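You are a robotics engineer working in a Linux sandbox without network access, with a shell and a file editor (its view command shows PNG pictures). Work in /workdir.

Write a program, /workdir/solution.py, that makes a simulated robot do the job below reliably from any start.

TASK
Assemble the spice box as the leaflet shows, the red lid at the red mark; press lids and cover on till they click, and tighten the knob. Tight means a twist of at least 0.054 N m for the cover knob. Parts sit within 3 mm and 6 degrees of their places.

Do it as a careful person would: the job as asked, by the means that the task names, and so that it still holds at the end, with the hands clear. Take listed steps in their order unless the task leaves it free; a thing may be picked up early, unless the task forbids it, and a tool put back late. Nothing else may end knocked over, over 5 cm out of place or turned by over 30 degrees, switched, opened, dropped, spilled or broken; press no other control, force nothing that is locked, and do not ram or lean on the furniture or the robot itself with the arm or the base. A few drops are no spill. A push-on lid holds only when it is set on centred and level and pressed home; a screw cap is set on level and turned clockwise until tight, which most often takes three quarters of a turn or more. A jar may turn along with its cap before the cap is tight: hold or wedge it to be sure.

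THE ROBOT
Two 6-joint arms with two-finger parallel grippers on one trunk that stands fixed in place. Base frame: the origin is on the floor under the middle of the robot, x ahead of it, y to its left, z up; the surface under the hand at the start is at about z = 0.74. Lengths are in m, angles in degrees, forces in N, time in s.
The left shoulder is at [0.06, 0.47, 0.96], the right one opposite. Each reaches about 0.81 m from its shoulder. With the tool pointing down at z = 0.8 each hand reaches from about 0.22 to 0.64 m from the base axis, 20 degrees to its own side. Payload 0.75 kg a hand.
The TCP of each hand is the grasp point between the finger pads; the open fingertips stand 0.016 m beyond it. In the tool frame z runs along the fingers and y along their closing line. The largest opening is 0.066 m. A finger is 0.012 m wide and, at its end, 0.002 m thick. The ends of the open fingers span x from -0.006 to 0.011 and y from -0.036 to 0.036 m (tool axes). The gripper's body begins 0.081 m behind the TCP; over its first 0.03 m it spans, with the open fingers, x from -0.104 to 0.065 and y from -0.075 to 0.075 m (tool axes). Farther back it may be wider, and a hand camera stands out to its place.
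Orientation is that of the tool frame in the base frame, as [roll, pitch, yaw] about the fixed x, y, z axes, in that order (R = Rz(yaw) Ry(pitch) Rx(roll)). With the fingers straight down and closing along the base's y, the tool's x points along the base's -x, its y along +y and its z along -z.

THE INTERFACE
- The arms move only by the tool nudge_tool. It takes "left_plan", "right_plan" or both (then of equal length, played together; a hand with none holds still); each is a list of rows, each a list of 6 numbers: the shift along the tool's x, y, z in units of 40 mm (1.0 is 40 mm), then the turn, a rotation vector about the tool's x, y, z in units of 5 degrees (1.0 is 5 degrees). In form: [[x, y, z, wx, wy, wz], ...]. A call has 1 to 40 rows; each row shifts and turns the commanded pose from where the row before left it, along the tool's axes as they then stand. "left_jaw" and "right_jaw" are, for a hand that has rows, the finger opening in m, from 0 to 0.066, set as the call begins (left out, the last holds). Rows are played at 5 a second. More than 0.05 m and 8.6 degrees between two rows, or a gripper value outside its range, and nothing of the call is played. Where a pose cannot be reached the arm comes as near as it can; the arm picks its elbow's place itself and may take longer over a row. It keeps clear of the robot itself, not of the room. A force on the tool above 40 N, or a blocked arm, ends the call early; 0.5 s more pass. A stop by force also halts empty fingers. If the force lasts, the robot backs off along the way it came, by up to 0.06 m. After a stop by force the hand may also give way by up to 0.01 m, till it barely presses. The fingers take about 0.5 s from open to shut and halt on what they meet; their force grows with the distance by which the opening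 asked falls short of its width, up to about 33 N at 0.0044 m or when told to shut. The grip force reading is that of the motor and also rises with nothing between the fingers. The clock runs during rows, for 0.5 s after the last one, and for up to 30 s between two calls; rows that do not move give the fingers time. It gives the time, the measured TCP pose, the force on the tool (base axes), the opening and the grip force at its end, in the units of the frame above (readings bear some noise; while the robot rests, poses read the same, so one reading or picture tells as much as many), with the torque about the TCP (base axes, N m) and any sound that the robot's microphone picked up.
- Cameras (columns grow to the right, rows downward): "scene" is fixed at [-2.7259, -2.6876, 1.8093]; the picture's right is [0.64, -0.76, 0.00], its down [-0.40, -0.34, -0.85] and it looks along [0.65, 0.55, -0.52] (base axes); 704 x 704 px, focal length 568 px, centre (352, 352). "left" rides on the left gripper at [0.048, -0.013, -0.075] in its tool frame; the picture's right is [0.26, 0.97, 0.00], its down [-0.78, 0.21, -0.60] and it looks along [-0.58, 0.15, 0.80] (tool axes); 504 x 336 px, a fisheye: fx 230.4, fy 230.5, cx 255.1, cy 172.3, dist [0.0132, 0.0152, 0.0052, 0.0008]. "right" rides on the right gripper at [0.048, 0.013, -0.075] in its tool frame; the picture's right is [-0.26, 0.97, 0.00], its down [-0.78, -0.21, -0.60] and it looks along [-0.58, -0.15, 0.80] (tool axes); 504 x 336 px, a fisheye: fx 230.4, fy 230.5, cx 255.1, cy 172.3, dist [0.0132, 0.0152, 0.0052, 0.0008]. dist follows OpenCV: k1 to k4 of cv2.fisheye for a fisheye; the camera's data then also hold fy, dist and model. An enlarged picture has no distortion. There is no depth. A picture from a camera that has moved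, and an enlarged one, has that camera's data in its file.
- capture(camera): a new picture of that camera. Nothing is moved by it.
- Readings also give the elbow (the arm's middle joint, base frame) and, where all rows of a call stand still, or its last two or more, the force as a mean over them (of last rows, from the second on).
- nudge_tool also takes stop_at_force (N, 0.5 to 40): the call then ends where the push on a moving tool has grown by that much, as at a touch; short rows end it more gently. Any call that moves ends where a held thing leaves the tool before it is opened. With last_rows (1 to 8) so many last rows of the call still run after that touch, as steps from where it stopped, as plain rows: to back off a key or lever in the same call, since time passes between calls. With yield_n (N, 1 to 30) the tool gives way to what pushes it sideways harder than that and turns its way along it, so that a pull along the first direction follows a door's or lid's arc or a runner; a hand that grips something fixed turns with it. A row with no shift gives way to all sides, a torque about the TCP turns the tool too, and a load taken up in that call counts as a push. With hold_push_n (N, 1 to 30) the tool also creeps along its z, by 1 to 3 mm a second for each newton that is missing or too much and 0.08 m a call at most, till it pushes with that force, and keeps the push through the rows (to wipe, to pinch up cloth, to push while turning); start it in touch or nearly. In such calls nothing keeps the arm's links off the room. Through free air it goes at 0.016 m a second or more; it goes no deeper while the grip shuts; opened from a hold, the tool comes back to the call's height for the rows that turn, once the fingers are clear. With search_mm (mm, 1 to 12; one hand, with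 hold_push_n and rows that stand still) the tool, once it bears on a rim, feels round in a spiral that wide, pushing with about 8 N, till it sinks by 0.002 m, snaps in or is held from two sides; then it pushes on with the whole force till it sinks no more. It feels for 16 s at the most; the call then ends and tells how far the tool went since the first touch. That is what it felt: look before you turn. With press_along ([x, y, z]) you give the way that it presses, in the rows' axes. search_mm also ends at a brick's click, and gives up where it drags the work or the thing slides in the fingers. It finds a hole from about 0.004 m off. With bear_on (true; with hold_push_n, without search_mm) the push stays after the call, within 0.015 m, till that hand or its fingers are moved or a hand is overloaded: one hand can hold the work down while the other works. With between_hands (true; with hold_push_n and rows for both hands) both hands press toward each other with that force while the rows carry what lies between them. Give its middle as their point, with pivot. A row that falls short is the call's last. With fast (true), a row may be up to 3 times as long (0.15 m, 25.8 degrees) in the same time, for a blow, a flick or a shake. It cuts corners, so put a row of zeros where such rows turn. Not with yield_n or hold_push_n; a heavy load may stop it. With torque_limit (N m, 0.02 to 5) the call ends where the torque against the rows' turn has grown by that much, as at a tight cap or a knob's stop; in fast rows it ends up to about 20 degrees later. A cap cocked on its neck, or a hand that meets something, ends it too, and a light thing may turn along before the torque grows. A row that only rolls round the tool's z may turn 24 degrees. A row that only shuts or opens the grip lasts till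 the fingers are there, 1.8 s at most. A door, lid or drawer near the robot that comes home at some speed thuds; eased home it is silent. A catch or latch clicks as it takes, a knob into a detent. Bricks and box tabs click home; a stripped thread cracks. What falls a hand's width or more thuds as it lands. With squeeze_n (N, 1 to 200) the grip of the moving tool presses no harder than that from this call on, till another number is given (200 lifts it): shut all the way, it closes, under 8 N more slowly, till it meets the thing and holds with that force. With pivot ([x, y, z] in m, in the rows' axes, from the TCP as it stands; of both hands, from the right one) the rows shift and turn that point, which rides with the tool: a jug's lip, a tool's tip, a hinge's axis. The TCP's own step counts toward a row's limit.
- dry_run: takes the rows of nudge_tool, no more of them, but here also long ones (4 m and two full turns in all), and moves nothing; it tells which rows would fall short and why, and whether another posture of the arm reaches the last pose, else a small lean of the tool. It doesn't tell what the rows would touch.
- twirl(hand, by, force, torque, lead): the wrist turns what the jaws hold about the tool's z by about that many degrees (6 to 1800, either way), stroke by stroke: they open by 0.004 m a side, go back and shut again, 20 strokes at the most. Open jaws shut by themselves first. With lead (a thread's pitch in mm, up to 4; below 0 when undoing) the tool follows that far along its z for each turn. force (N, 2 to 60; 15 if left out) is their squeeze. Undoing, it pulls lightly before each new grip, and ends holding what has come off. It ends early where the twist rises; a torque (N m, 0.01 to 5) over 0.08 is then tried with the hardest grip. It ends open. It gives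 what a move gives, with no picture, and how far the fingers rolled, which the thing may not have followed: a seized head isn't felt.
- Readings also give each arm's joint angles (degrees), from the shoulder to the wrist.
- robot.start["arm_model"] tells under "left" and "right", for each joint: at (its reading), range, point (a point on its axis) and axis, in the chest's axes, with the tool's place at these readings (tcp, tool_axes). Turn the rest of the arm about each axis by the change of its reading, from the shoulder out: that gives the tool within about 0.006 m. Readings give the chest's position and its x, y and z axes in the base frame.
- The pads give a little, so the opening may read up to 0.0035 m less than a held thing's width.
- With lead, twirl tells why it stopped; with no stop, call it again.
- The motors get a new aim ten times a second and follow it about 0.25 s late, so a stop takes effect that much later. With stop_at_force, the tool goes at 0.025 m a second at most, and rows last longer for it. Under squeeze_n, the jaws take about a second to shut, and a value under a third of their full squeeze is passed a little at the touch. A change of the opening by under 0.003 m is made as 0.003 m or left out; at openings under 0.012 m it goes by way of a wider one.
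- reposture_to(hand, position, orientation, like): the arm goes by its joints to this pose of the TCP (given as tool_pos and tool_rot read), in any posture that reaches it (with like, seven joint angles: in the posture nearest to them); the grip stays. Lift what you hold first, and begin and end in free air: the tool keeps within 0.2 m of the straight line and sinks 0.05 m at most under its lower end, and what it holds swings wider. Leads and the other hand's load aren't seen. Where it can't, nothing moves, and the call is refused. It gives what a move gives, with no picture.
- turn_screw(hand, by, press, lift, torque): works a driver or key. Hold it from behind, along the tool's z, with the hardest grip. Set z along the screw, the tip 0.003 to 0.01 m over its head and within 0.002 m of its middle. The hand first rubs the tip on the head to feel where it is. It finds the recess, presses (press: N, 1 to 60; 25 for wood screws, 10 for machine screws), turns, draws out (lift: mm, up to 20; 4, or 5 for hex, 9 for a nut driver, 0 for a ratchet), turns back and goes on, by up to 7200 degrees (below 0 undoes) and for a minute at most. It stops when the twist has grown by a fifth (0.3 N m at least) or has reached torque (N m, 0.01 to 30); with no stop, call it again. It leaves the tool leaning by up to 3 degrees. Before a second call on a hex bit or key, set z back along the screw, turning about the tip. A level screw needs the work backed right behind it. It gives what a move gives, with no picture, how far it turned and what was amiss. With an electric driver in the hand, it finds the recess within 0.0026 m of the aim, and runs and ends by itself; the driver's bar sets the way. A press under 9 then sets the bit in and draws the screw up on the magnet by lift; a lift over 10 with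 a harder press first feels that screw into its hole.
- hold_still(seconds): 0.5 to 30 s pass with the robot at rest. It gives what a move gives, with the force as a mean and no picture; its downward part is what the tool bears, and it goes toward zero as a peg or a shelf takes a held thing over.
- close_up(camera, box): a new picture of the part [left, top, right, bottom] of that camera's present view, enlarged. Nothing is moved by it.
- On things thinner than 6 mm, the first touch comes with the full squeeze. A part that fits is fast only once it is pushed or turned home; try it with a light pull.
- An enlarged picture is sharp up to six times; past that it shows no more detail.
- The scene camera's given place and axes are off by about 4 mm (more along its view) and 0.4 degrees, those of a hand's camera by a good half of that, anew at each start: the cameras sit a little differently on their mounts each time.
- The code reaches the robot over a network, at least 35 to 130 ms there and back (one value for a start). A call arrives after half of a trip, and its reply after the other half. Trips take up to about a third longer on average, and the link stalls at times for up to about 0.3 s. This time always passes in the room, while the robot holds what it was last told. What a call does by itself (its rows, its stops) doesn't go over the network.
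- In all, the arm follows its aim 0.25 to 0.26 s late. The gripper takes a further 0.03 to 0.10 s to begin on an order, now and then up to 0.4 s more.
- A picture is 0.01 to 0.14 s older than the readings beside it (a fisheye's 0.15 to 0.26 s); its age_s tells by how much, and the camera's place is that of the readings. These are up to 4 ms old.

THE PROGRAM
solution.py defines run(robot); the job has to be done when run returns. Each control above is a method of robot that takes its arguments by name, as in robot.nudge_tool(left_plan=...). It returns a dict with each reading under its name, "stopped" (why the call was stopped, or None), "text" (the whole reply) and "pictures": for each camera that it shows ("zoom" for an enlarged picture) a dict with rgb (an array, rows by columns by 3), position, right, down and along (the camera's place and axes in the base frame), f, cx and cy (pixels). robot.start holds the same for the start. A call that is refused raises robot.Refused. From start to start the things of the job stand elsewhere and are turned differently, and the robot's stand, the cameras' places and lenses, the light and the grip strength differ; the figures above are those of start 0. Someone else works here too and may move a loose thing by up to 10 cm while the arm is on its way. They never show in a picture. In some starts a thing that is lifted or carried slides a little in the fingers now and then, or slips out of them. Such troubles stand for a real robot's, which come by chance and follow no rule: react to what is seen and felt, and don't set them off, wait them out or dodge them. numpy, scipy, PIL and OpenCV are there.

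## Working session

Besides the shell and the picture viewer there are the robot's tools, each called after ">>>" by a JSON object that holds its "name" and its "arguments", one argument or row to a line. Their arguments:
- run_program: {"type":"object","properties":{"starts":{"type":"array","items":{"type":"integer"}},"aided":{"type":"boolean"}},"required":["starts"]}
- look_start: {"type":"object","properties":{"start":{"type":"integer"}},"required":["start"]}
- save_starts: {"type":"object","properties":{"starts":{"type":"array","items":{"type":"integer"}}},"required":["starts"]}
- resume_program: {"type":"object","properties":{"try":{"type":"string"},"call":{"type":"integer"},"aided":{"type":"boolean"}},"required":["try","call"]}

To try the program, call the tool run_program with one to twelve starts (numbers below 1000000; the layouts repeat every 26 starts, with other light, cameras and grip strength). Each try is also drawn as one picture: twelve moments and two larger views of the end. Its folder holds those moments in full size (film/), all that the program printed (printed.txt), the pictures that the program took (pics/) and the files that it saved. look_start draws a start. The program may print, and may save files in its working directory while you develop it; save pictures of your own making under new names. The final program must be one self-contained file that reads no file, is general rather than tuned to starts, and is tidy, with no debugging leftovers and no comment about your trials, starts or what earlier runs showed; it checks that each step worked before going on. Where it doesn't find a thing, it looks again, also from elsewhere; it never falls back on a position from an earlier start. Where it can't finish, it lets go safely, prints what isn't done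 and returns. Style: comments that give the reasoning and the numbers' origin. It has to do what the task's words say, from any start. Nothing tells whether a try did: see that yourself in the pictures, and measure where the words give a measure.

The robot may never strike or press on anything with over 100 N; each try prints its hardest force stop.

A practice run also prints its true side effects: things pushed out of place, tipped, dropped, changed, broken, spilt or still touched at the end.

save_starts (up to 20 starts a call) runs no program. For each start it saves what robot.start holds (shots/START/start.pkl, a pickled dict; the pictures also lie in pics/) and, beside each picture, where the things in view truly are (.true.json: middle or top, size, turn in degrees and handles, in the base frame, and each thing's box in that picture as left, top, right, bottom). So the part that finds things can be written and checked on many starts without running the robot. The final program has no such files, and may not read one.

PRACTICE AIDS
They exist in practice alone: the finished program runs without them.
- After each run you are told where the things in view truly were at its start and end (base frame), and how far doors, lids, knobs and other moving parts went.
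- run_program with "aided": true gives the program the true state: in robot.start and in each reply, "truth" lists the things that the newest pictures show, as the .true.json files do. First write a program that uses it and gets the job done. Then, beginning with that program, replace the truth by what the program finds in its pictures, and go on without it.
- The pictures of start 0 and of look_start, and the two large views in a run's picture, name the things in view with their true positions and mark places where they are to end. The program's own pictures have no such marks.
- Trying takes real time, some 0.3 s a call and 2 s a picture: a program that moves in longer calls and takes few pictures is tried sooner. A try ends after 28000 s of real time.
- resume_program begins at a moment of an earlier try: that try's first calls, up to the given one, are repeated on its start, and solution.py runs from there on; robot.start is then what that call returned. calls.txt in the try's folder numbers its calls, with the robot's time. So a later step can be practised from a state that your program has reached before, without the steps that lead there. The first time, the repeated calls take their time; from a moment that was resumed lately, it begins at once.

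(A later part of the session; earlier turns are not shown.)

```bash
cd /workdir && ls && cat mk.sh && cat src/p1.py
```

```text
E.pkl
arm0.py
arm1.py
ba.py
base1.py
cases.pkl
clean.py
col.pkl
cov.pkl
det0.py
drop.py
dv.py
e.py
e_cups.py
ed.py
exp1.py
fitset.pkl
geo.pkl
geo2.pkl
kin.py
lag.pkl
lib1.py
logw.py
mk.sh
mkres.py
mod1.py
mont.py
o.py
o.sh
o2.py
ov.py
ov2.py
pics
runs
shots
solution.py
src
src_v5
start0
t1.py
t10.py
t11.py
t12.py
t13.py
t14.py
t15.py
t16.py
t17.py
t18.py
t19.py
t2.py
t20.py
t21.py
t22.py
t23.py
t24.py
t25.py
t26.py
t27.py
t28.py
t29.py
t3.py
t30.py
t31.py
t32.py
t33.py
t34.py
t35.py
t36.py
t37.py
t38.py
t39.py
t4.py
t40.py
t41.py
t42.py
t43.py
t44.py
t45.py
t46.py
t47.py
t48.py
t49.py
t5.py
t50.py
t51.py
t52.py
t53.py
t54.py
t55.py
t56.py
t6.py
t7.py
t8.py
t9.py
tomo.py
v
vis0.py
cat src/p1.py src/p2.py src/p3.py > clean.py
cat clean.py $1 src/dev.py > solution.py && python3 -c "import solution"
"""Assemble the spice box: seven cups, seven lids, the cover and its knob.

Every part is a solid of revolution. It is found by its round edges in a hand camera's
picture and then measured by fitting its outline to an enlarged picture. The arms are
soft and their readings are some degrees off, so each arm is first calibrated on the tin,
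and a part is only let down once one picture shows both it and its seat in line.

Lengths are in m (in mm inside mm(...)), angles in degrees unless they come from a joint vector.
"""
import copy
from collections import Counter, namedtuple
from functools import partial
from itertools import cycle

import cv2
import numpy as np
from numpy.linalg import norm
from scipy.ndimage import gaussian_filter1d, maximum_filter, shift as shifted
from scipy.optimize import least_squares
from scipy.spatial import Delaunay
from scipy.spatial.transform import Rotation

UP, ZERO, EYE = np.array([0., 0., 1.]), np.zeros(3), np.eye(3)
DOWN = np.diag([-1., 1., -1.])            # the tool with its fingers straight down
TABLE = 0.74                              # height of the table top, as given
AREA = np.array([[0.18, -0.50], [0.80, 0.52]])   # x, y corners of what the arms can work on


class Trouble(Exception):
    """A step did not work out; the text says what was seen or felt."""


def mm(*values):
    return np.array(values, float) / 1000


def unit(v):
    return v / (norm(v, axis=-1, keepdims=True) + 1e-12)


def turned(v):
    """Rotation matrices of rotation vectors."""
    v = np.array(v, float)
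    return Rotation.from_rotvec(v.reshape(-1, 3)).as_matrix().reshape(v.shape + (3,))


def turn_of(R):
    """Rotation vectors of rotation matrices."""
    return Rotation.from_matrix(R).as_rotvec()


def yawed(degrees):
    return turned(np.multiply.outer(np.radians(degrees), UP))


def bearing(v):
    return np.degrees(np.arctan2(v[1], v[0]))


def swing(a, b):
    """The shortest rotation from direction a to direction b."""
    n = np.cross(a, b)
    return turned(unit(n) * np.arctan2(norm(n), a @ b))


def apart(a, b):
    """Distance in plan."""
    return norm(a[..., :2] - b[..., :2], axis=-1)


def circle(radius, z, n=24):
    a = np.arange(n) * 2 * np.pi / n
    return np.c_[radius * np.cos(a), radius * np.sin(a), np.full(n, z)]


# ------------------------------------------------------------------ the parts

class Kind:
    """A sort of part. Its sizes were measured in enlarged pictures from several sides.

    profiles: (radius, height) outlines about the axis, from the foot up
    rings:    (radius, height) of the edges that show best from afar
    blocks:   (radius, top) cylinders that a hand has to keep clear of
    grip:     height of the fingertips over the foot; width: of the part between them
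    opening, release: finger openings to take it and to let go between its neighbours
    """

    def __init__(self, name, profiles, rings, blocks, grip, width, opening, release):
        self.name, self.profiles, self.rings, self.blocks = name, profiles, rings, blocks
        self.grip, self.width, self.opening, self.release = mm(grip, width, opening, release)
        self.radius, self.height = blocks.max(0)


CUP = Kind('cup', [mm((0, 0), (22.8, 0), (24.3, 1.5), (24.3, 44.2), (23.5, 45), (22.3, 45), (22.3, 4), (0, 4))],
           mm((23.3, 45)), mm((24.3, 45)), 33, 48.6, 66, 55)
LID = Kind('lid', [mm((0, 0), (19.3, 0), (21.3, 2), (21.3, 6), (25, 6), (25, 8), (24, 9), (7.5, 9), (7.5, 20.5),
                      (6, 22), (0, 22))],
           mm((24.7, 7)), mm((25, 9), (7.5, 22)), 13, 15, 30, 30)
OVERTURNED_LID = Kind('lid', LID.profiles, LID.rings, LID.blocks, 2, 50, 66, 66)       # taken by its rim
# Of the clear cover only the boss with its stud and the band round the foot show edges.
COVER = Kind('cover', [mm((13.2, 52.3), (13.2, 63.7), (12.15, 64.8), (2.9, 64.8), (2.9, 74), (2, 75), (0, 75)),
                       mm((105.6, 0), (105.6, 10.5))],
             mm((13, 64), (105.6, 1), (105.6, 10)), mm((105.6, 52), (13.2, 75)), 55, 26.4, 50, 45)
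KNOB = Kind('knob', [mm((0, 0), (9, 0), (9, 12), (15, 15), (15, 24), (13, 26), (0, 26))],
            mm((15, 21)), mm((15, 26)), 15, 30, 50, 45)
TIN = Kind('tin', [mm((0, 0), (101.5, 0), (105.5, 10), (105.5, 20.8), (101.8, 21.8), (101.8, 32), (99.6, 32),
                      (99.6, 3), (0, 3))],
           mm((100.7, 32)), mm((105.5, 21), (101.8, 32)), 0, 0, 0, 0)
SEAT_RING = mm((27.6, 3), (27.6, 14.5), (26.6, 15), (25.1, 13), (25.1, 3))
# In the tin's frame x points at the red mark: the centre seat, then the six outer ones anticlockwise.
SEATS = np.vstack([ZERO, circle(0.064, 0, 6)])
# The leaflet's order of the lids, and the seat that it shows for each.
LID_SEATS = {'white': 5, 'black': 4, 'green': 3, 'orange': 0, 'blue': 6, 'yellow': 2, 'red': 1}
# Colours are judged against the table's, which takes out exposure and colour cast. BEIGE is the table's
# tint beside the white lid. The hues (degrees) hold to within 6, in shade and in glare.
BEIGE = np.array([1, 0.9, 0.73])
HUES = {'red': 2, 'orange': 24, 'yellow': 47, 'green': 130, 'blue': 223}


class Part:
    """A part with its foot's centre at X and its axes R; the tin also carries what was put in it."""

    def __init__(self, kind, X, R=EYE, colour=None):
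        self.kind, self.X, self.R, self.colour = kind, X, R, colour
        self.score, self.shown = 0., 0.   # from fit(): how much of its outline was found, and how much was in sight
        self.solids = [(profile, ZERO) for profile in kind.profiles]
        self.contents = []
        self.fallen = False               # it does not stand upright on the table
        if kind is TIN:
            self.solids += [(SEAT_RING, seat) for seat in SEATS]

    def at(self, X, R=None):
        other = copy.copy(self)
        other.X, other.R = X, self.R if R is None else R
        return other

    def point(self, local):
        return self.X + local @ self.R.T

    def take_in(self, kind, place):
        self.solids = self.solids + [(profile, place) for profile in kind.profiles]
        self.contents = self.contents + [(kind, place)]

    def take_out_last(self):
        *self.contents, (kind, _) = self.contents
        self.solids = self.solids[:-len(kind.profiles)]

    def hull(self):
        return self.point(np.vstack([circle(*corner) for corner in np.vstack(self.kind.profiles)]))

    def blocks(self):
        """Rows of x, y, top, radius."""
        return np.array([[*self.point(place + top * UP), radius]
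                         for kind, place in [(self.kind, ZERO)] + self.contents for radius, top in kind.blocks])


# ------------------------------------------------------------------ the hand's shape (tool frame)

# One finger from its inner face outward, measured in the other hand's pictures.
FINGER = mm((-1.4, 0, 16.4), (8.2, 0, 16.4), (-1.4, 2.5, 16.4), (8.2, 2.5, 16.4), (-5, 8, 5), (11, 8, 5),
            (-23, 4, -45), (-23, 22, -45), (33, 4, -42), (33, 25, -42), (35, 4, -58), (35, 27, -58),
            (-28, 4, -72), (-28, 30, -72), (24, 4, -72), (24, 30, -72))
TIP_EDGES = mm(((10.6, 7.9, 5), (8.2, 2.4, 16.5)), ((8.2, 0, 16.5), (-1.4, 0, 16.3)), ((-1.4, 0, 16.3), (-11, 2.7, -10)))
PAD = mm(3.4, 0, 11.5)                    # the spot of the pads that is laid on a part's axis
# Opposite corners of the gripper's body and of the two cameras that stand out from it.
HAND_BOXES = mm(((-35, -75, -150), (35, 75, -81)), ((-104, -30, -125), (-20, 30, -81)),
                ((40, -24, -90), (55, 24, -70)), ((50, -24, -92), (65, 24, -81)))
# The robot keeps its hands off its own stand: dry runs refuse them below z = 0.825 short of x = 0.19.
STAND = np.array([0.19 - 100, 0, 0.825, 100])


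def finger_points(width):
    """Points all over each of the two fingers."""
    i, j = np.triu_indices(len(FINGER), 1)
    share = np.linspace(0, 1, 6)[:, None, None]
    P = (FINGER[i] * share + FINGER[j] * (1 - share)).reshape(-1, 3) + [0, width / 2, 0]
    return P * [1, -1, 1], P


def hand_points(width):
    boxes = [np.stack(np.meshgrid(*np.linspace(low, high, 5).T), -1).reshape(-1, 3) for low, high in HAND_BOXES]
    P = np.vstack([*finger_points(width), *boxes])
    return P[np.unique(np.round(P / 0.004), axis=0, return_index=True)[1]]


# ------------------------------------------------------------------ pictures

class View:
    """A picture with its camera's axes R and place t."""

    def __init__(self, picture):
        self.picture, self.rgb, self.f = picture, picture['rgb'], picture['f']
        self.R = Rotation.from_matrix(np.array([picture[k] for k in ('right', 'down', 'along')]).T).as_matrix()
        self.t = np.array(picture['position'], float)
        # The square root evens out the grain between dark and bright places.
        self.even = cv2.GaussianBlur(np.sqrt(self.rgb.astype(np.float32) + 6) * 16, (0, 0), 0.7)
        self.size = np.array(self.rgb.shape[1::-1])
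        self.mask = np.ones(self.rgb.shape[:2], bool)

    def pixel(self, P):
        pic, X = self.picture, (P - self.t) @ self.R
        if 'dist' in pic:
            r = np.hypot(X[..., 0], X[..., 1]) + 1e-12
            angle = np.arctan2(r, X[..., 2])
            scale = angle * np.polyval([*pic['dist'][::-1], 1], angle * angle) / r
        else:
            scale = 1 / np.maximum(X[..., 2], 1e-4)
        return X[..., :2] * scale[..., None] * [self.f, pic.get('fy', self.f)] + [pic['cx'] - .5, pic['cy'] - .5]

    def sees(self, uv, margin=2):
        i = np.round(uv).astype(int)
        inside = np.clip(i, margin, self.size - 1 - margin)
        return (i == inside).all(-1) & self.mask[inside[..., 1], inside[..., 0]]

    def sample(self, uv, image):
        return cv2.remap(image, uv.astype(np.float32), None, cv2.INTER_LINEAR, borderMode=cv2.BORDER_REPLICATE)

    def colour(self, P):
        """Median colour at those of the points that are in sight."""
        uv = self.pixel(P)
        uv = uv[self.sees(uv)]
        return np.median(self.sample(uv[None], self.rgb)[0], 0) if len(uv) else np.full(3, np.nan)

    def across(self, P, T):
        """Pixels of edge points P with tangents T, the edges' directions and their normals in the picture."""
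        uv = self.pixel(P)
        along = unit(self.pixel(P + 1e-4 * T) - uv)
        return uv, along, along[:, ::-1] * [-1, 1]

    def slope(self, P, normal):
        """Pixels along the normals for each metre that the points shift."""
        return np.stack([((self.pixel(P + 1e-5 * e) - self.pixel(P)) * normal).sum(1) / 1e-5 for e in EYE], 1)

    def aimed(self, X, radius, size):
        """The picture as if taken straight toward X, so that things near X keep their shape. Also its pixels' rays."""
        R, f = swing(self.R[:, 2], unit(X - self.t)) @ self.R, size / 2 * norm(X - self.t) / radius
        v, u = np.indices((size, size)) - (size - 1) / 2
        rays = unit(np.dstack([u, v, np.full_like(u, f)])) @ R.T
        uv = self.pixel(self.t + rays)
        view = View(dict(zip(('right', 'down', 'along'), R.T), rgb=self.sample(uv, self.rgb), position=self.t,
                         f=f, cx=size / 2, cy=size / 2))
        view.mask = self.sees(uv)
        return view, rays

    def mask_fingers(self, p, R, width):
        """Blank out the dark pixels where the fingers of a tool at p, R have to be."""
        def disc(radius):
            return cv2.getStructuringElement(cv2.MORPH_ELLIPSE, (2 * int(radius) + 1,) * 2)
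        hull = np.zeros(self.mask.shape, np.uint8)
        for P in finger_points(width):
            P = p + P @ R.T
            uv = self.pixel(P[(P - self.t) @ self.R[:, 2] > 0.008])
            cv2.fillConvexPoly(hull, cv2.convexHull(np.round(uv).astype(np.int32)), 1)
        hull = cv2.dilate(hull, disc(1 + self.f * 0.002 / 0.09))      # 2 mm to spare at the tips' distance
        smooth = cv2.GaussianBlur(self.rgb, (0, 0), 1)
        dark = (smooth.max(-1) < 85) & (np.ptp(smooth, axis=-1) < 25) & (hull > 0)
        self.mask = cv2.dilate(cv2.morphologyEx(dark.astype(np.uint8), cv2.MORPH_CLOSE, disc(3)), disc(3)) == 0
        if 'dist' in self.picture:                                    # the fisheye's corners are blank
            v, u = np.indices(self.mask.shape)
            self.mask &= np.hypot(u - self.picture['cx'], v - self.picture['cy']) < 1.08 * self.f


def edge_directions(image):
    """Edges as complex numbers of twice their angle, so that light-to-dark and dark-to-light count alike."""
    return ((cv2.Sobel(image, -1, 0, 1) / 8 + 1j * cv2.Sobel(image, -1, 1, 0) / 8) ** 2).mean(-1)


def correlate(image, weights):
    """For each cell, how well the image agrees with the weights laid round it."""
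    return sum(cv2.filter2D(np.float32(half(image)), -1, np.float32(half(weights)), borderType=cv2.BORDER_CONSTANT)
               for half in ((np.real, np.imag) if np.iscomplexobj(weights) else (np.real,)))


class Plan:
    """A wide picture laid flat on the table, where level circles are circles again."""

    HALF = 360                            # cells from the spot under the camera to the border

    def __init__(self, view):
        self.view, self.height = view, view.t[2] - TABLE
        self.cell = self.height / 220     # about one pixel, straight below the camera
        steps = np.arange(-self.HALF, self.HALF + 1) * self.cell
        self.grid = view.t + np.stack(np.meshgrid(steps, steps, -self.height, indexing='ij'), -1)[:, :, 0]
        uv = np.array([view.pixel(row) for row in self.grid], np.float32)
        self.valid = np.float32(view.sees(uv) & (apart(self.grid, view.t) < steps[-1]))
        self.inside = ((self.grid[..., :2] > AREA[0]) & (self.grid[..., :2] < AREA[1])).all(-1)
        # All edges well above the grain (4 levels) weigh the same.
        power = np.float32(abs(edge_directions(view.even)))
        flat = edge_directions(cv2.GaussianBlur(view.sample(uv, view.even), (0, 0), 0.7))
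        self.edges = flat / (abs(flat) + 1e-6) * view.sample(uv, power / (power + 4 ** 2)) * self.valid

    def ring(self, radius, z):
        """For each cell, how much of a level circle at height z above it is there as an edge (0 to 1)."""
        grow = self.height / (self.height - z)
        cells = radius * grow / self.cell
        steps = np.arange(-int(cells + 4), int(cells + 4) + 1)
        offset = steps[:, None] + 1j * steps
        band = np.exp(-0.5 * ((abs(offset) - cells) / 0.9) ** 2)
        band /= band.sum()
        score = correlate(self.edges, band * (offset / (abs(offset) + 1e-9)) ** 2)
        score /= np.maximum(correlate(self.valid, band), 0.75)        # a quarter may be out of sight
        back = np.array([[grow, 0, self.HALF * (1 - grow)], [0, grow, self.HALF * (1 - grow)]])
        return cv2.warpAffine(score, back, score.shape, flags=cv2.INTER_LINEAR | cv2.WARP_INVERSE_MAP)

    def peaks(self, score, least):
        """Cells of the best places, best first; beyond 50 degrees from the vertical they are not trusted."""
        best = (score == maximum_filter(score, int(0.04 / self.cell))) & (score > least) & self.inside
        best &= apart(self.grid, self.view.t) < 1.2 * self.height
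        return sorted(zip(*np.nonzero(best)), key=lambda cell: -score[cell])

    def places(self, kind, least):
        score = np.mean([self.ring(*ring) for ring in kind.rings], 0)
        return [self.grid[cell] for cell in self.peaks(score, least)]

    def tin(self):
        """The likeliest place and turn (but for sixths) of seven seats, empty or not, inside the tin's rim."""
        slack = int(0.006 / self.cell) | 1          # for the distortion by a camera that is some degrees off
        seat = np.max([self.ring(*ring) for ring in mm((26.5, 15), (23.3, 49), (24.7, 50))], 0)
        seat, rim = maximum_filter(seat, slack), maximum_filter(self.ring(*TIN.rings[0]), slack)
        best, turns = np.zeros_like(rim), np.zeros_like(rim)
        for turn in range(0, 60, 5):
            seats = sum(shifted(seat, -offset[:2] / self.cell, order=0) for offset in SEATS @ yawed(turn).T)
            turns[seats > best], best = turn, np.maximum(best, seats)
        return [Part(TIN, self.grid[cell], yawed(turns[cell])) for cell in self.peaks((3 * rim + best) / 10, 0.2)[:2]]

    def table_colour(self):
        near = self.inside & (self.valid > 0) & (apart(self.grid, AREA.mean(0)) < 0.35)
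        return self.view.colour(self.grid[::8, ::8][near[::8, ::8]])


# ------------------------------------------------------------------ fitting outlines

def outline(profile, eye, step):
    """Points and tangents on a solid's circles and on the two sides of its upright walls as seen from eye."""
    P, T = [], []
    for k, (radius, z) in enumerate(profile):
        if radius > 0:
            points = circle(radius, z, max(12, int(2 * np.pi * radius / step))) @ yawed(2. * k)
            P.append(points)
            T.append(unit(np.cross(UP, points)))
    for (radius, low), (upper, high) in zip(profile[:-1], profile[1:]):
        if abs(radius - upper) < 3e-4 and high - low > 0.004 and norm(eye[:2]) > 1.05 * radius:
            n = max(2, int((high - low) / step))
            heights = low + (np.arange(n) + 0.5) / n * (high - low)
            for side in (-1, 1):
                angle = bearing(eye) + side * np.degrees(np.arccos(radius / norm(eye[:2])))
                P.append(yawed(angle)[:, 0] * radius + np.outer(heights, UP))
                T.append(np.tile(UP, (n, 1)))
    return np.vstack(P), np.vstack(T)


def hidden(P, eye, profile):
    """Which points the solid hides from the eye: their sight lines cut one of its discs or cones."""
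    D = unit(eye - P)
    P = P + 0.0004 * D                    # so that no point is hidden by the face that it lies on
    a0, b0, c0 = (D[:, :2] ** 2).sum(1), (P * D)[:, :2].sum(1), (P[:, :2] ** 2).sum(1)
    result = c0 - np.minimum(b0, 0) ** 2 / (a0 + 1e-12) < profile[:, 0].max() ** 2
    a0, b0, c0, z, dz, far = (v[result] for v in (a0, b0, c0, P[:, 2], D[:, 2], norm(eye - P, axis=1)))
    cut = np.zeros(len(z), bool)
    for (r1, z1), (r2, z2) in zip(profile[:-1], profile[1:]):
        if z1 == z2:
            t = (z1 - z) / (dz + 1e-12)
            rr = a0 * t * t + 2 * b0 * t + c0
            cut |= (t > 0) & (t < far) & ((rr - r1 * r1) * (rr - r2 * r2) < 0)
        else:
            k = (r2 - r1) / (z2 - z1)
            e, f = r1 + k * (z - z1), k * dz
            a, b = a0 - f * f + 1e-12, b0 - e * f
            disc = b * b - a * (c0 - e * e)
            for side in (-1, 1):
                t = (side * np.sqrt(np.maximum(disc, 0)) - b) / a
                cut |= (disc > 1e-8) & (t > 0) & (t < far) & ((z + t * dz - z1) * (z + t * dz - z2) < 0)
    result[result] = cut
    return result


def visible_edges(view, part, others):
    """Edge points of the part, five pixels apart, that nothing known hides; and their share of its near side."""
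    eye = (view.t - part.X) @ part.R
    P, T = [], []
    for profile, place in part.solids:
        points, tangents = outline(profile, eye - place, 5 * norm(eye - place) / view.f)
        P.append(part.point(points + place))
        T.append(tangents @ part.R.T)
    P, T = np.vstack(P), np.vstack(T)
    keep, counts = np.ones(len(P), bool), []
    for body in (part, *others):
        for profile, place in body.solids:
            keep[keep] = ~hidden((P[keep] - body.X) @ body.R - place, (view.t - body.X) @ body.R - place, profile)
        counts.append(keep.sum())
    keep &= view.sees(view.pixel(P))
    return P[keep], T[keep], keep.sum() / max(1, counts[0])


def edge_profiles(view, uv, along, normal, reach):
    """Offsets (half pixels) along the normals, and for each point how clearly an edge lies at each."""
    offsets = np.arange(-int(2 * reach) - 2, int(2 * reach) + 3) * 0.5
    spots = uv[:, None] + offsets[:, None] * normal[:, None]
    values = np.mean([view.sample(spots + k * along[:, None], view.even) for k in (-1.5, 0, 1.5)], 0)
    contrast = np.sqrt(((values[:, 2:] - values[:, :-2]) ** 2).mean(-1))
    left, mid, right = contrast[:, :-2], contrast[:, 1:-1], contrast[:, 2:]
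    i, j = np.nonzero((mid > left) & (mid >= right) & view.sees(spots[:, 2:-2], 0))
    left, mid, right = left[i, j], mid[i, j], right[i, j]
    vertex = 0.5 * (left - right) / (left - 2 * mid + right - 1e-9)
    weight = mid ** 2 / (mid ** 2 + 3 ** 2)                           # the grain is about 3 levels
    edges = np.zeros_like(contrast)
    np.add.at(edges, (i, j + 1), weight * (1 - abs(vertex)))
    np.add.at(edges, (i, j + 1 + np.sign(vertex).astype(int)), weight * abs(vertex))
    return offsets[1:-1], edges


def best_step(J, offsets, edges, mean, prior, blur, starts):
    """The step of the pose that lays most points on edges, sought from several starts while the edges sharpen.

    J: pixels per step; mean, prior: what is believed of the step beforehand.
    Also returns the share of the points that then lie on an edge, less what chance gives among such clutter.
    """
    worth = min(1., 150 / len(J))         # neighbouring points tell the same, so count 150 at most
    firm, rows = np.linalg.inv(prior), np.arange(len(J))
    draws = np.random.default_rng(0).standard_normal((starts - 1, 6))
    x = np.vstack([np.zeros(6), mean + draws @ np.linalg.cholesky(prior).T])

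    def lookup(table):
        u = np.clip((x @ J.T - offsets[0]) * 2, 0, len(offsets) - 1.001)
        i = u.astype(int)
        return table[rows, i] * (1 - u + i) + table[rows, i + 1] * (u - i)
    while True:
        near, moment = (gaussian_filter1d(a, 2 * blur, axis=1, mode='constant') * 2 * blur * np.sqrt(2 * np.pi)
                        for a in (edges, edges * offsets))
        clutter = 0.15 + 0.5 * near.mean(1, keepdims=True)
        trust, target = near / (near + clutter) * worth / blur ** 2, moment / (near + 1e-6)
        for _ in range(5):
            w = lookup(trust)
            H = np.einsum('kn,ni,nj->kij', w, J, J, optimize=True) + firm
            pull = (w * (lookup(target) - x @ J.T)) @ J + (mean - x) @ firm
            x = x + 1.5 * np.linalg.solve(H, pull[..., None])[..., 0]
        merit = worth * lookup(np.log1p(near / clutter)).sum(1) - 0.5 * ((x - mean) @ firm * (x - mean)).sum(1)
        x = x[np.argsort(-merit)[:max(4, len(x) // 2)]]
        if blur <= 0.7:
            return x[0], lookup(np.minimum(near, 1))[0].mean() - np.minimum(near, 1).mean()
        blur = max(0.7, blur / 1.6)


def fit(view, part, shift, lean, others=(), axes=EYE, starts=24):
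    """The part moved onto its edges in the picture, with the share of its outline found as its score.

    shift (mm) and lean (degrees) say how far off it may be, along and about the given axes.
    """
    frame = np.kron(np.eye(2), axes)
    spread = np.r_[np.broadcast_to(shift, 3) / 1000, np.radians(np.broadcast_to(lean, 3))]
    prior = frame @ np.diag(spread ** 2) @ frame.T
    pivot = 0.8 * part.kind.height * UP   # about where the best edges and the grip are
    found = part.at(part.X)
    for stage in range(3):
        P, T, found.shown = visible_edges(view, found, others)
        if len(P) < 20:
            found.score = 0.
            break
        uv, along, normal = view.across(P, T)
        centre, J = found.point(pivot), view.slope(P, normal)
        J = np.c_[J, np.cross(P - centre, J)]
        mean = np.r_[part.point(pivot) - centre, turn_of(part.R @ found.R.T)]
        pixels = np.sqrt((J @ prior * J).sum(1).mean())
        reach, blur, tries = ((min(70, 4 + 3 * pixels), max(1.2, pixels / 3), starts), (8, 1.5, 1), (8, 0.7, 1))[stage]
        step, found.score = best_step(J, *edge_profiles(view, uv, along, normal, reach), mean, prior, blur, tries)
        found.R = turned(step[3:]) @ found.R
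        found.X = centre + step[:3] - found.R @ pivot
    return found


def measure(view, part, shift, lean, others=(), axes=EYE):
    """As fit; the cover's boss goes first, as its long band is easily drawn to other edges."""
    if part.kind is not COVER:
        return fit(view, part, shift, lean, others, axes)
    boss = part.at(part.X)
    boss.solids = part.solids[:1]
    boss = fit(view, boss, shift, lean, others, axes)
    part = fit(view, part.at(boss.X, boss.R), np.minimum(shift, 0.4), lean, others, axes)
    part.score = (part.score + boss.score) / 2
    return part


class Patch:
    """The edges within 0.1 m of X that no known thing accounts for, to find a part that may lie any way up."""

    SIZE, CELL = 400, 3                   # pixels of 0.5 mm; cells of three of them

    def __init__(self, view, X, known):
        self.view, self.rays = view.aimed(X, 0.1, self.SIZE)
        view, self.distance, self.known = self.view, norm(X - view.t), known
        new = np.uint8(view.mask)
        for thing in known:
            if thing.kind is TIN or thing.kind is COVER:
                for uv in view.pixel(visible_edges(view, thing, ())[0]):
                    cv2.circle(new, np.round(uv).astype(int), 3, 0, -1)
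            elif unit(thing.X - view.t) @ view.R[:, 2] > 0.7:
                cv2.fillConvexPoly(new, cv2.convexHull(np.int32(view.pixel(thing.hull()))), 0)
        # Thinned, so that the broad gleams on steel weigh no more than its faint outline (2 levels).
        edges = edge_directions(view.even)
        slope = np.sqrt(edges) * 16
        thin = cv2.Canny(np.int16(slope.imag), np.int16(slope.real), 12, 24, L2gradient=True) > 0
        self.edges = edges / (abs(edges) + 2 ** 2) * (thin & (new > 0))

    def spread(self, pixels):
        """The edges widened; a clear one keeps a strength of 1, as 3 times the blur makes up for the spreading."""
        return cv2.GaussianBlur(np.dstack([self.edges.real, self.edges.imag]), (0, 0), pixels) @ [1, 1j] * 3 * pixels

    def trace(self, profile, X, R, cell):
        """Pixels and directions of a solid's visible edges, one to a cell: edges that fall together count once."""
        eye = (self.view.t - X) @ R
        P, T = outline(profile, eye, 0.0012)
        shown = ~hidden(P, eye, profile)
        uv, _, normal = self.view.across(X + P[shown] @ R.T, T[shown] @ R.T)
        once = np.unique(np.round(uv / cell) @ [1, 1000], return_index=True)[1]
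        return uv[once], (normal[once] @ [1j, 1]) ** 2

    def slide(self, part, axes):
        """The four best places for the part with any of these axes, its outline slid about at three distances."""
        edges, rays = (a[::self.CELL, ::self.CELL] for a in (self.spread(self.CELL), self.rays))
        profile, eye, ahead = part.kind.profiles[0], self.view.t, self.view.R[:, 2]
        centre = (profile[:, 1].min() + profile[:, 1].max()) / 2 * UP
        poses = [(distance, R) for distance in self.distance + mm(-27, 0, 27) for R in axes]
        best, which = np.zeros(edges.shape), np.zeros(edges.shape, int)
        for k, (distance, R) in enumerate(poses):
            uv, directions = self.trace(profile, eye + distance * ahead - R @ centre, R, self.CELL)
            cells = np.round((uv - self.SIZE / 2) / self.CELL).astype(int)
            half = abs(cells).max()
            template = np.zeros((2 * half + 1,) * 2, complex)
            template[cells[:, 1] + half, cells[:, 0] + half] = directions / len(cells) ** 0.7
            score = correlate(edges, template)
            which[score > best], best = k, np.maximum(best, score)
        peaks = (best == maximum_filter(best, 7)) & (norm(rays - ahead, axis=-1) * self.distance < 0.08)
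        for cell in sorted(zip(*np.nonzero(peaks)), key=lambda cell: -best[cell])[:4]:
            distance, R = poses[which[cell]]
            R = swing(ahead, rays[cell]) @ R
            for R in (R, R @ DOWN):       # end for end it looks much the same
                yield part.at(eye + distance * rays[cell] - R @ centre, R)

    def poses(self, part):
        """Likely poses, of 300 directions of the axis: 12 degrees apart is near enough for fit() to go on from.

        Side-on, oblique and end-on ones are sought apart, as a plain circle would outdo the others.
        """
        k = np.arange(300)                # the golden angle spreads the axes evenly
        axes = yawed(137.5 * k) @ turned(np.outer(np.arccos(1 - (k + .5) / 150), [1, 0, 0]))
        groups = np.split(axes[np.argsort(abs(axes[:, :, 2] @ self.view.R[:, 2]))], 3)
        return tuple(pose for group in groups for pose in self.slide(part, group))

    def support(self, part):
        """The share of the part's outline that is there; clutter counts as much against as for it."""
        uv, directions = self.trace(part.kind.profiles[0], part.X, part.R, 6)
        u, v = np.clip(np.round(uv).astype(int), 0, self.SIZE - 1).T
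        edges = self.spread(2)[v, u]
        return (edges / np.maximum(1, abs(edges)) * directions.conj()).real.mean()
```

```bash
cd /workdir && cat src/p2.py
```

```text
def camera_shift(view, p, R, width):
    """How far the camera sits from its given place (tool axes), from the edges of the fingertips.

    Also returns the share of those edges that was found.
    """
    share = np.linspace(0.12, 0.88, 14)[:, None]
    P = np.vstack([a + share * (b - a) for a, b in TIP_EDGES]) + [0, width / 2, 0]
    T = np.repeat(unit(TIP_EDGES[:, 1] - TIP_EDGES[:, 0]), len(share), 0)
    P, T = np.vstack([P * [1, -1, 1], P]), np.vstack([T * [-1, 1, -1], T]) @ R.T     # normals point off the finger
    shift, zoom = ZERO, view.f / 230
    for reach in (18, 8, 3, 2):           # in pixels of the wide picture
        at = p + (P - shift) @ R.T
        uv, _, normal = view.across(at, T)
        offsets = np.arange(-reach * zoom, reach * zoom, 0.25)
        light = view.sample(uv[:, None] + offsets[:, None] * normal[:, None], view.even).mean(-1) ** 2 / 256
        rise = light[:, 6:] - light[:, :-6]
        relative = rise / (light[:, :-6] + 25)            # favours edges that begin on the black finger
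        miss = offsets[3:-3][(relative if reach > 3 else rise).argmax(1)]
        good = (relative.max(1) > 0.15) & view.sees(uv)
        J, weight = -view.slope(at, normal) @ R, good
        for scale in (8, 4, 2, 1, 0.5, 0.5):              # the given place is good to about 3 mm
            step = np.linalg.solve(J.T * weight @ J + EYE / 0.003 ** 2, J.T * weight @ miss - shift / 0.003 ** 2)
            weight = good / (1 + ((J @ step - miss) / scale / zoom) ** 2) ** 2
        shift = shift + step
    return shift, np.mean(good & (abs(J @ step - miss) < 0.7 * zoom))


# ------------------------------------------------------------------ an arm

JOINTS = [0, 1, 3, 4, 5, 6]               # the third entry of the readings is no joint
# From moving the joints to and fro: friction leaves each short of its aim by PLAY, the arm's weight
# bends it by DROOP for each metre of level lever, and it gives way with STIFFNESS (N m / rad).
PLAY = np.radians([0.27, 0.68, 0.38, 0.15, 0.24, 0.25])
DROOP = np.radians([0, 2.25, 1.3, 0, 1.5, 0])
STIFFNESS = np.array([200., 350., 350., 60., 100., 60.])


class Arm:
    """Steers an arm by the joint angles that its rows stand for, so as to allow for droop and friction.

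    q are the joints as read and aim as commanded; p and R is the tool's true pose as far as known.
    """

    def __init__(self, robot, name):
        self.robot, self.name = robot, name
        model, chest = robot.start['arm_model'][name], np.array(robot.start['chest position'])
        self.q0, self.limits = np.radians(model['at'])[JOINTS], np.radians(model['range'])[JOINTS]
        self.pivots, self.axes = np.array(model['point'])[JOINTS] + chest, unit(np.array(model['axis'])[JOINTS])
        self.p0, self.R0 = np.array(model['tcp']) + chest, Rotation.from_matrix(np.array(model['tool_axes']).T).as_matrix()
        self.shoulder = self.pivots[1]
        self.clockwise = np.sign(self.axes[5] @ self.R0[:, 2])        # the two arms count their last joints oppositely
        # The tool is turned from its reading as by a fixed error in each joint, and shifted by a fixed offset.
        self.errors, self.offset = np.zeros(6), ZERO
        self.read(robot.start)
        self.settle()
        self.wide = View(robot.start['pictures'][name])
        self.wide.R, self.wide.t = self.R.T @ self.wide.R, self.R.T @ (self.wide.t - self.p)   # kept in the tool frame
        self.camera_t, self.camera_score = self.wide.t, 0.
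        self.held = None                  # the part in the fingers, in the tool frame
        self.way = np.ones(6)             # the side on which each joint's play lies after approach()
        self.trim = np.zeros(6)           # the bias of slow approaches; fast moves run on and would spoil it

    def chain(self, q):
        """Tool pose as it would be read and its Jacobian, for one or many joint vectors."""
        R, t, axes, pivots = np.broadcast_to(EYE, q.shape[:-1] + (3, 3)), ZERO, [], []
        turns = turned(self.axes * (q - self.q0)[..., None])
        for i in range(6):
            axes.append(R @ self.axes[i])
            pivots.append(R @ self.pivots[i] + t)
            R = R @ turns[..., i, :, :]
            t = pivots[i] - R @ self.pivots[i]
        p, axes = R @ self.p0 + t, np.stack(axes, -1)
        return p, R @ self.R0, np.concatenate([np.cross(axes, p[..., None] - np.stack(pivots, -1), axis=-2), axes], -2)

    def pose(self, q):
        """The same for the true pose."""
        p, R, J = self.chain(q)
        return p + self.offset, turned(J[..., 3:, :] @ self.errors) @ R, J

    def solve(self, p, R, q, pose=None):
        """Joints for one or many poses by Newton steps from q, and whether they get there."""
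        for _ in range(25):
            now_p, now_R, J = (pose or self.pose)(q)
            miss = np.concatenate([p - now_p, turn_of(R @ now_R.swapaxes(-1, -2))], -1)
            there = abs(miss).max(-1) < 2e-5
            if there.all():
                break
            Jt = J.swapaxes(-1, -2)
            step = np.linalg.solve(Jt @ J + 1e-6 * np.eye(6), Jt @ miss[..., None])[..., 0]
            q = q + step / np.maximum(1, abs(step).max(-1, keepdims=True) / 0.3)
        return q, there & ((q > self.limits[:, 0]) & (q < self.limits[:, 1])).all(-1)

    def joints(self, p, R, q=None):
        q, there = self.solve(p, R, self.q if q is None else q)
        if not there:
            raise Trouble(f'the {self.name} arm cannot reach {p.round(3)}')
        return q

    def strain(self, p, R):
        """For many poses: 0 if easily reached, 2 with the elbow 31 degrees from straight, infinite beyond.

        Nearer to straight the arm stops short, and a wrist bent by under 20 degrees swings about.
        """
        q = np.tile(np.radians([0, 20, 80, 0, 80, 0.]), (len(p), 1))
        q[:, 0] = np.radians(bearing((p - self.shoulder).T)) * self.axes[0, 2]
        q, there = self.solve(p, R, q)
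        _, _, elbow, roll, bend, _ = np.degrees(q).T
        easy = there & (elbow > 31) & (elbow < 160) & (bend > 20) & (abs(roll) < 75)
        return np.where(easy, np.maximum(0, (48 - elbow) / 12) ** 2, np.inf)

    def facing(self, X, tilt, turn=0.):
        """Tool axes with the fingers tilted from straight down, away from the shoulder and then turned."""
        lean = turned(np.multiply.outer(np.radians(tilt), [0, -1, 0]))
        return yawed(bearing(X - self.shoulder) + turn) @ lean @ DOWN

    def eased(self, p, R):
        """The pose, leaned away from the shoulder if that is needed to keep the elbow 40 degrees from straight."""
        leans = turned(np.outer(np.radians(np.arange(25)), unit(np.cross(p - self.shoulder, UP)))) @ R
        return p, leans[np.argmax(self.strain(np.tile(p, (25, 1)), leans) < 0.45)]

    def read(self, reply):
        p = np.array(reply[self.name + '_tool_pos'])
        R = Rotation.from_euler('xyz', reply[self.name + '_tool_rot'], degrees=True).as_matrix()
        # The pose is given more finely than the joint angles, so these are worked out from it.
        self.q = self.solve(p, R, np.radians(reply[self.name + '_joint angles'])[JOINTS], self.chain)[0]
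        self.width = reply[self.name + '_gripper_width']

    @property
    def p(self):
        return self.pose(self.q)[0]

    @property
    def R(self):
        return self.pose(self.q)[1]

    def load(self):
        """The held part in the base frame."""
        return self.held.at(self.p + self.R @ self.held.X, self.R @ self.held.R)

    def droop(self, q):
        return DROOP * self.chain(q)[2][2]

    def settle(self):
        """After a stop the robot aims at where it is; bias is what droop and play leave unexplained."""
        self.aim, self.bias = self.q + self.droop(self.q), np.zeros(6)

    def send(self, aims, jaw=None, may_stop=False, **options):
        """Play one row for each joint vector. Returns the reply; an early end is trouble unless may_stop."""
        p, R, _ = self.chain(np.array([self.aim, *aims]))
        shifts = np.einsum('nji,nj->ni', R[:-1], np.diff(p, axis=0)) / 0.04
        turns = np.degrees(turn_of(R[:-1].swapaxes(1, 2) @ R[1:])) / 5
        options[self.name + '_plan'] = np.c_[shifts, turns].tolist()
        if jaw is not None:
            options[self.name + '_jaw'] = float(jaw)
        try:
            reply = self.robot.nudge_tool(**options)
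        except self.robot.Refused as refusal:
            raise Trouble(f'a move was refused: {refusal}') from None
        self.aim = aims[-1]
        self.read(reply)
        if reply['stopped'] or 'out of reach' in reply['text']:
            self.settle()
            if self.held and 'left the tool' in reply['text']:
                name, self.held = self.held.kind.name, None
                raise Trouble(f'the {name} left the fingers')
            if not may_stop:
                raise Trouble(f"the {self.name} arm was stopped: {reply['stopped'] or 'out of reach'}")
        return reply

    def follow(self, path, jaw=None):
        """Lead each joint by its play in the direction that it runs, and learn the bias from where it ends."""
        lead = np.clip(self.aim - self.q - self.droop(self.q) - self.bias, -PLAY, PLAY)
        last, reversal, running, aims = self.q, self.q, np.zeros(6), []
        for q in path:
            side = np.sign(q - last) * (abs(q - last) > np.radians(0.03))
            reversal = np.where(side * running < 0, last, reversal)
            running, lead, last = np.where(side, side, running), np.where(side, side * PLAY, lead), np.where(side, q, last)
            aims.append(last + self.droop(q) + self.bias + lead)
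        self.send(aims + aims[-1:] * 2, jaw)                          # at rest by the time that a picture shows
        lag = self.aim - self.q - self.droop(self.q)
        moved = (self.q - reversal) * running > np.radians(0.1)
        self.bias = np.clip(np.where(moved, lag - lead, self.bias), lag - PLAY, lag + PLAY)

    def route(self, start, end, n):
        """n poses up to the end, on an arc round the shoulder: that stays in reach and keeps a load upright."""
        def polar(p, R):
            angle = bearing(p - self.shoulder)
            return angle, (p - self.shoulder) @ yawed(angle), yawed(-angle) @ R
        (a0, p0, R0), (a1, p1, R1) = polar(*start), polar(*end)
        for share in np.arange(1, n + 1) / n:
            around = yawed(a0 + share * (a1 - a0))
            yield self.shoulder + around @ (p0 + share * (p1 - p0)), around @ R0 @ turned(share * turn_of(R0.T @ R1))

    def move(self, *poses, step=0.025, jaw=None):
        """Go through the poses, by at most step and 5 degrees a row."""
        path, start = [self.q], (self.p, self.R)
        for end in poses:
            n = np.ceil(max(1, norm(end[0] - start[0]) / step, np.degrees(norm(turn_of(start[1].T @ end[1]))) / 5))
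            for p, R in self.route(start, end, int(n)):
                path.append(self.joints(p, R, path[-1]))
            start = end
        for i in range(1, len(path), 38):
            self.follow(path[i:i + 38], jaw)

    def travel(self, p, R, height, jaw=None):
        """Up, across with the TCP at that height or more, and down."""
        self.move(self.eased(self.p + max(0, height - self.p[2]) * UP, self.R),
                  self.eased(p + max(0, height - p[2]) * UP, R), (p, R), jaw=jaw)

    def approach(self, p, R, gain):
        """Come down the last 16 mm in one sweep, every joint running from a known side of its play.

        This ends within about 1 mm, where small corrections would stick. gain: how much of the miss is learnt.
        """
        path = [self.joints(p + rise * UP, R) for rise in (0.016, 0.012, 0.008, 0.004, 0)]
        self.way = np.where(path[-1] < path[0], -1., 1.)
        self.way[[0, 3, 5]] = 1           # these hardly move on the way down, so they get a run of their own
        aims = np.array([q + self.droop(q) + self.trim + self.way * PLAY for q in path])
        aims -= np.outer([1, 2 / 3, 1 / 3, 0, 0], self.way * np.radians([0.3, 0, 0.2, 0.2, 0, 0.2]))
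        back = aims[0] - self.way * (2 * PLAY + np.radians(0.1))
        self.send([*self.line(back, 0.02), back, *aims, aims[-1], aims[-1]])
        self.bias = self.trim = self.trim + gain * (path[-1] - self.q)

    def line(self, aim, step):
        n = int(norm(self.chain(aim)[0] - self.chain(self.aim)[0]) / step) + 1
        return list(np.linspace(self.aim, aim, n + 1)[1:])

    def sink(self, p, R, push=0., step=0.003, may_stop=False):
        """Go on down after approach(), with the joints wound up for a push (N) straight down at the end."""
        q = self.joints(p, R)
        aim = q + self.droop(q) + self.trim + self.way * PLAY - push * self.chain(q)[2][2] / STIFFNESS
        return self.send(self.line(aim, step) + [aim] * (3 if push else 1), may_stop=may_stop)

    def roll(self, degrees, step, **options):
        """Turn the last joint alone; positive is clockwise seen from behind the hand."""
        aim = self.aim + np.radians([0, 0, 0, 0, 0, degrees * self.clockwise])
        return self.send(list(np.linspace(self.aim, aim, int(abs(degrees) / step) + 2)[1:]), **options)

    def set_jaw(self, width):
        self.send([self.aim] * 4, width)

    def park(self):
        """Wait in front of the shoulder, out of the other arm's way."""
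        p = self.shoulder + [0.3, 0, 0]
        if norm(self.p - p) > 0.03:
            self.travel(p, self.facing(p, 0), TABLE + 0.17)

    def mounted(self, view):
        """Give a view its camera's true pose at the joints that it was taken with."""
        p, R, _ = self.pose(view.q)
        view.R, view.t = R @ self.wide.R, p + R @ self.camera_t
        return view

    def look(self, X=None, radius=0.):
        """A wide picture, or one enlarged round X."""
        if X is None:
            view = View(self.robot.capture(camera=self.name)['pictures'][self.name])
        else:
            X = (X - self.p) @ self.R + self.wide.t - self.camera_t
            half = int(np.clip(self.wide.f * np.arctan(radius / norm(X - self.wide.t)), 42, 150))
            u, v = np.clip(self.wide.pixel(X), half, self.wide.size - half).astype(int).tolist()
            reply = self.robot.close_up(camera=self.name, box=[u - half, v - half, u + half, v + half])
            view = View(reply['pictures']['zoom'])
        view.q = self.q
        self.mounted(view).mask_fingers(self.p, self.R, self.width)
        return view

    def check_camera(self):
        """Find where the camera really sits on the hand; the best of several tries is kept."""
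        view = self.look(self.p - 0.005 * self.R[:, 2], 0.036)
        view.mask[:] = True
        view.t = self.p + self.R @ self.wide.t
        shift, score = camera_shift(view, self.p, self.R, self.width)
        if score > self.camera_score:
            self.camera_t, self.camera_score = self.wide.t + shift, score

    def face(self, X, tilt, turn, distance=0.28):
        """Bring the camera that far from X, with X 18 degrees off the fingers' line, where they hide least."""
        R = self.facing(X, tilt, turn)
        p = X - R @ (self.camera_t + distance * np.array([-0.31, 0, 0.95]))
        # If that is out of reach, take the nearest place on the line from the shoulder that is not.
        shifts = np.array(sorted(np.arange(-0.3, 0.2, 0.02), key=abs))
        places = p + np.outer(shifts, unit((X - self.shoulder) * [1, 1, 0]))
        strain = self.strain(places, np.broadcast_to(R, (len(places), 3, 3)))
        self.travel(places[np.argmax(strain < 0.2)], R, TABLE + 0.15)
```

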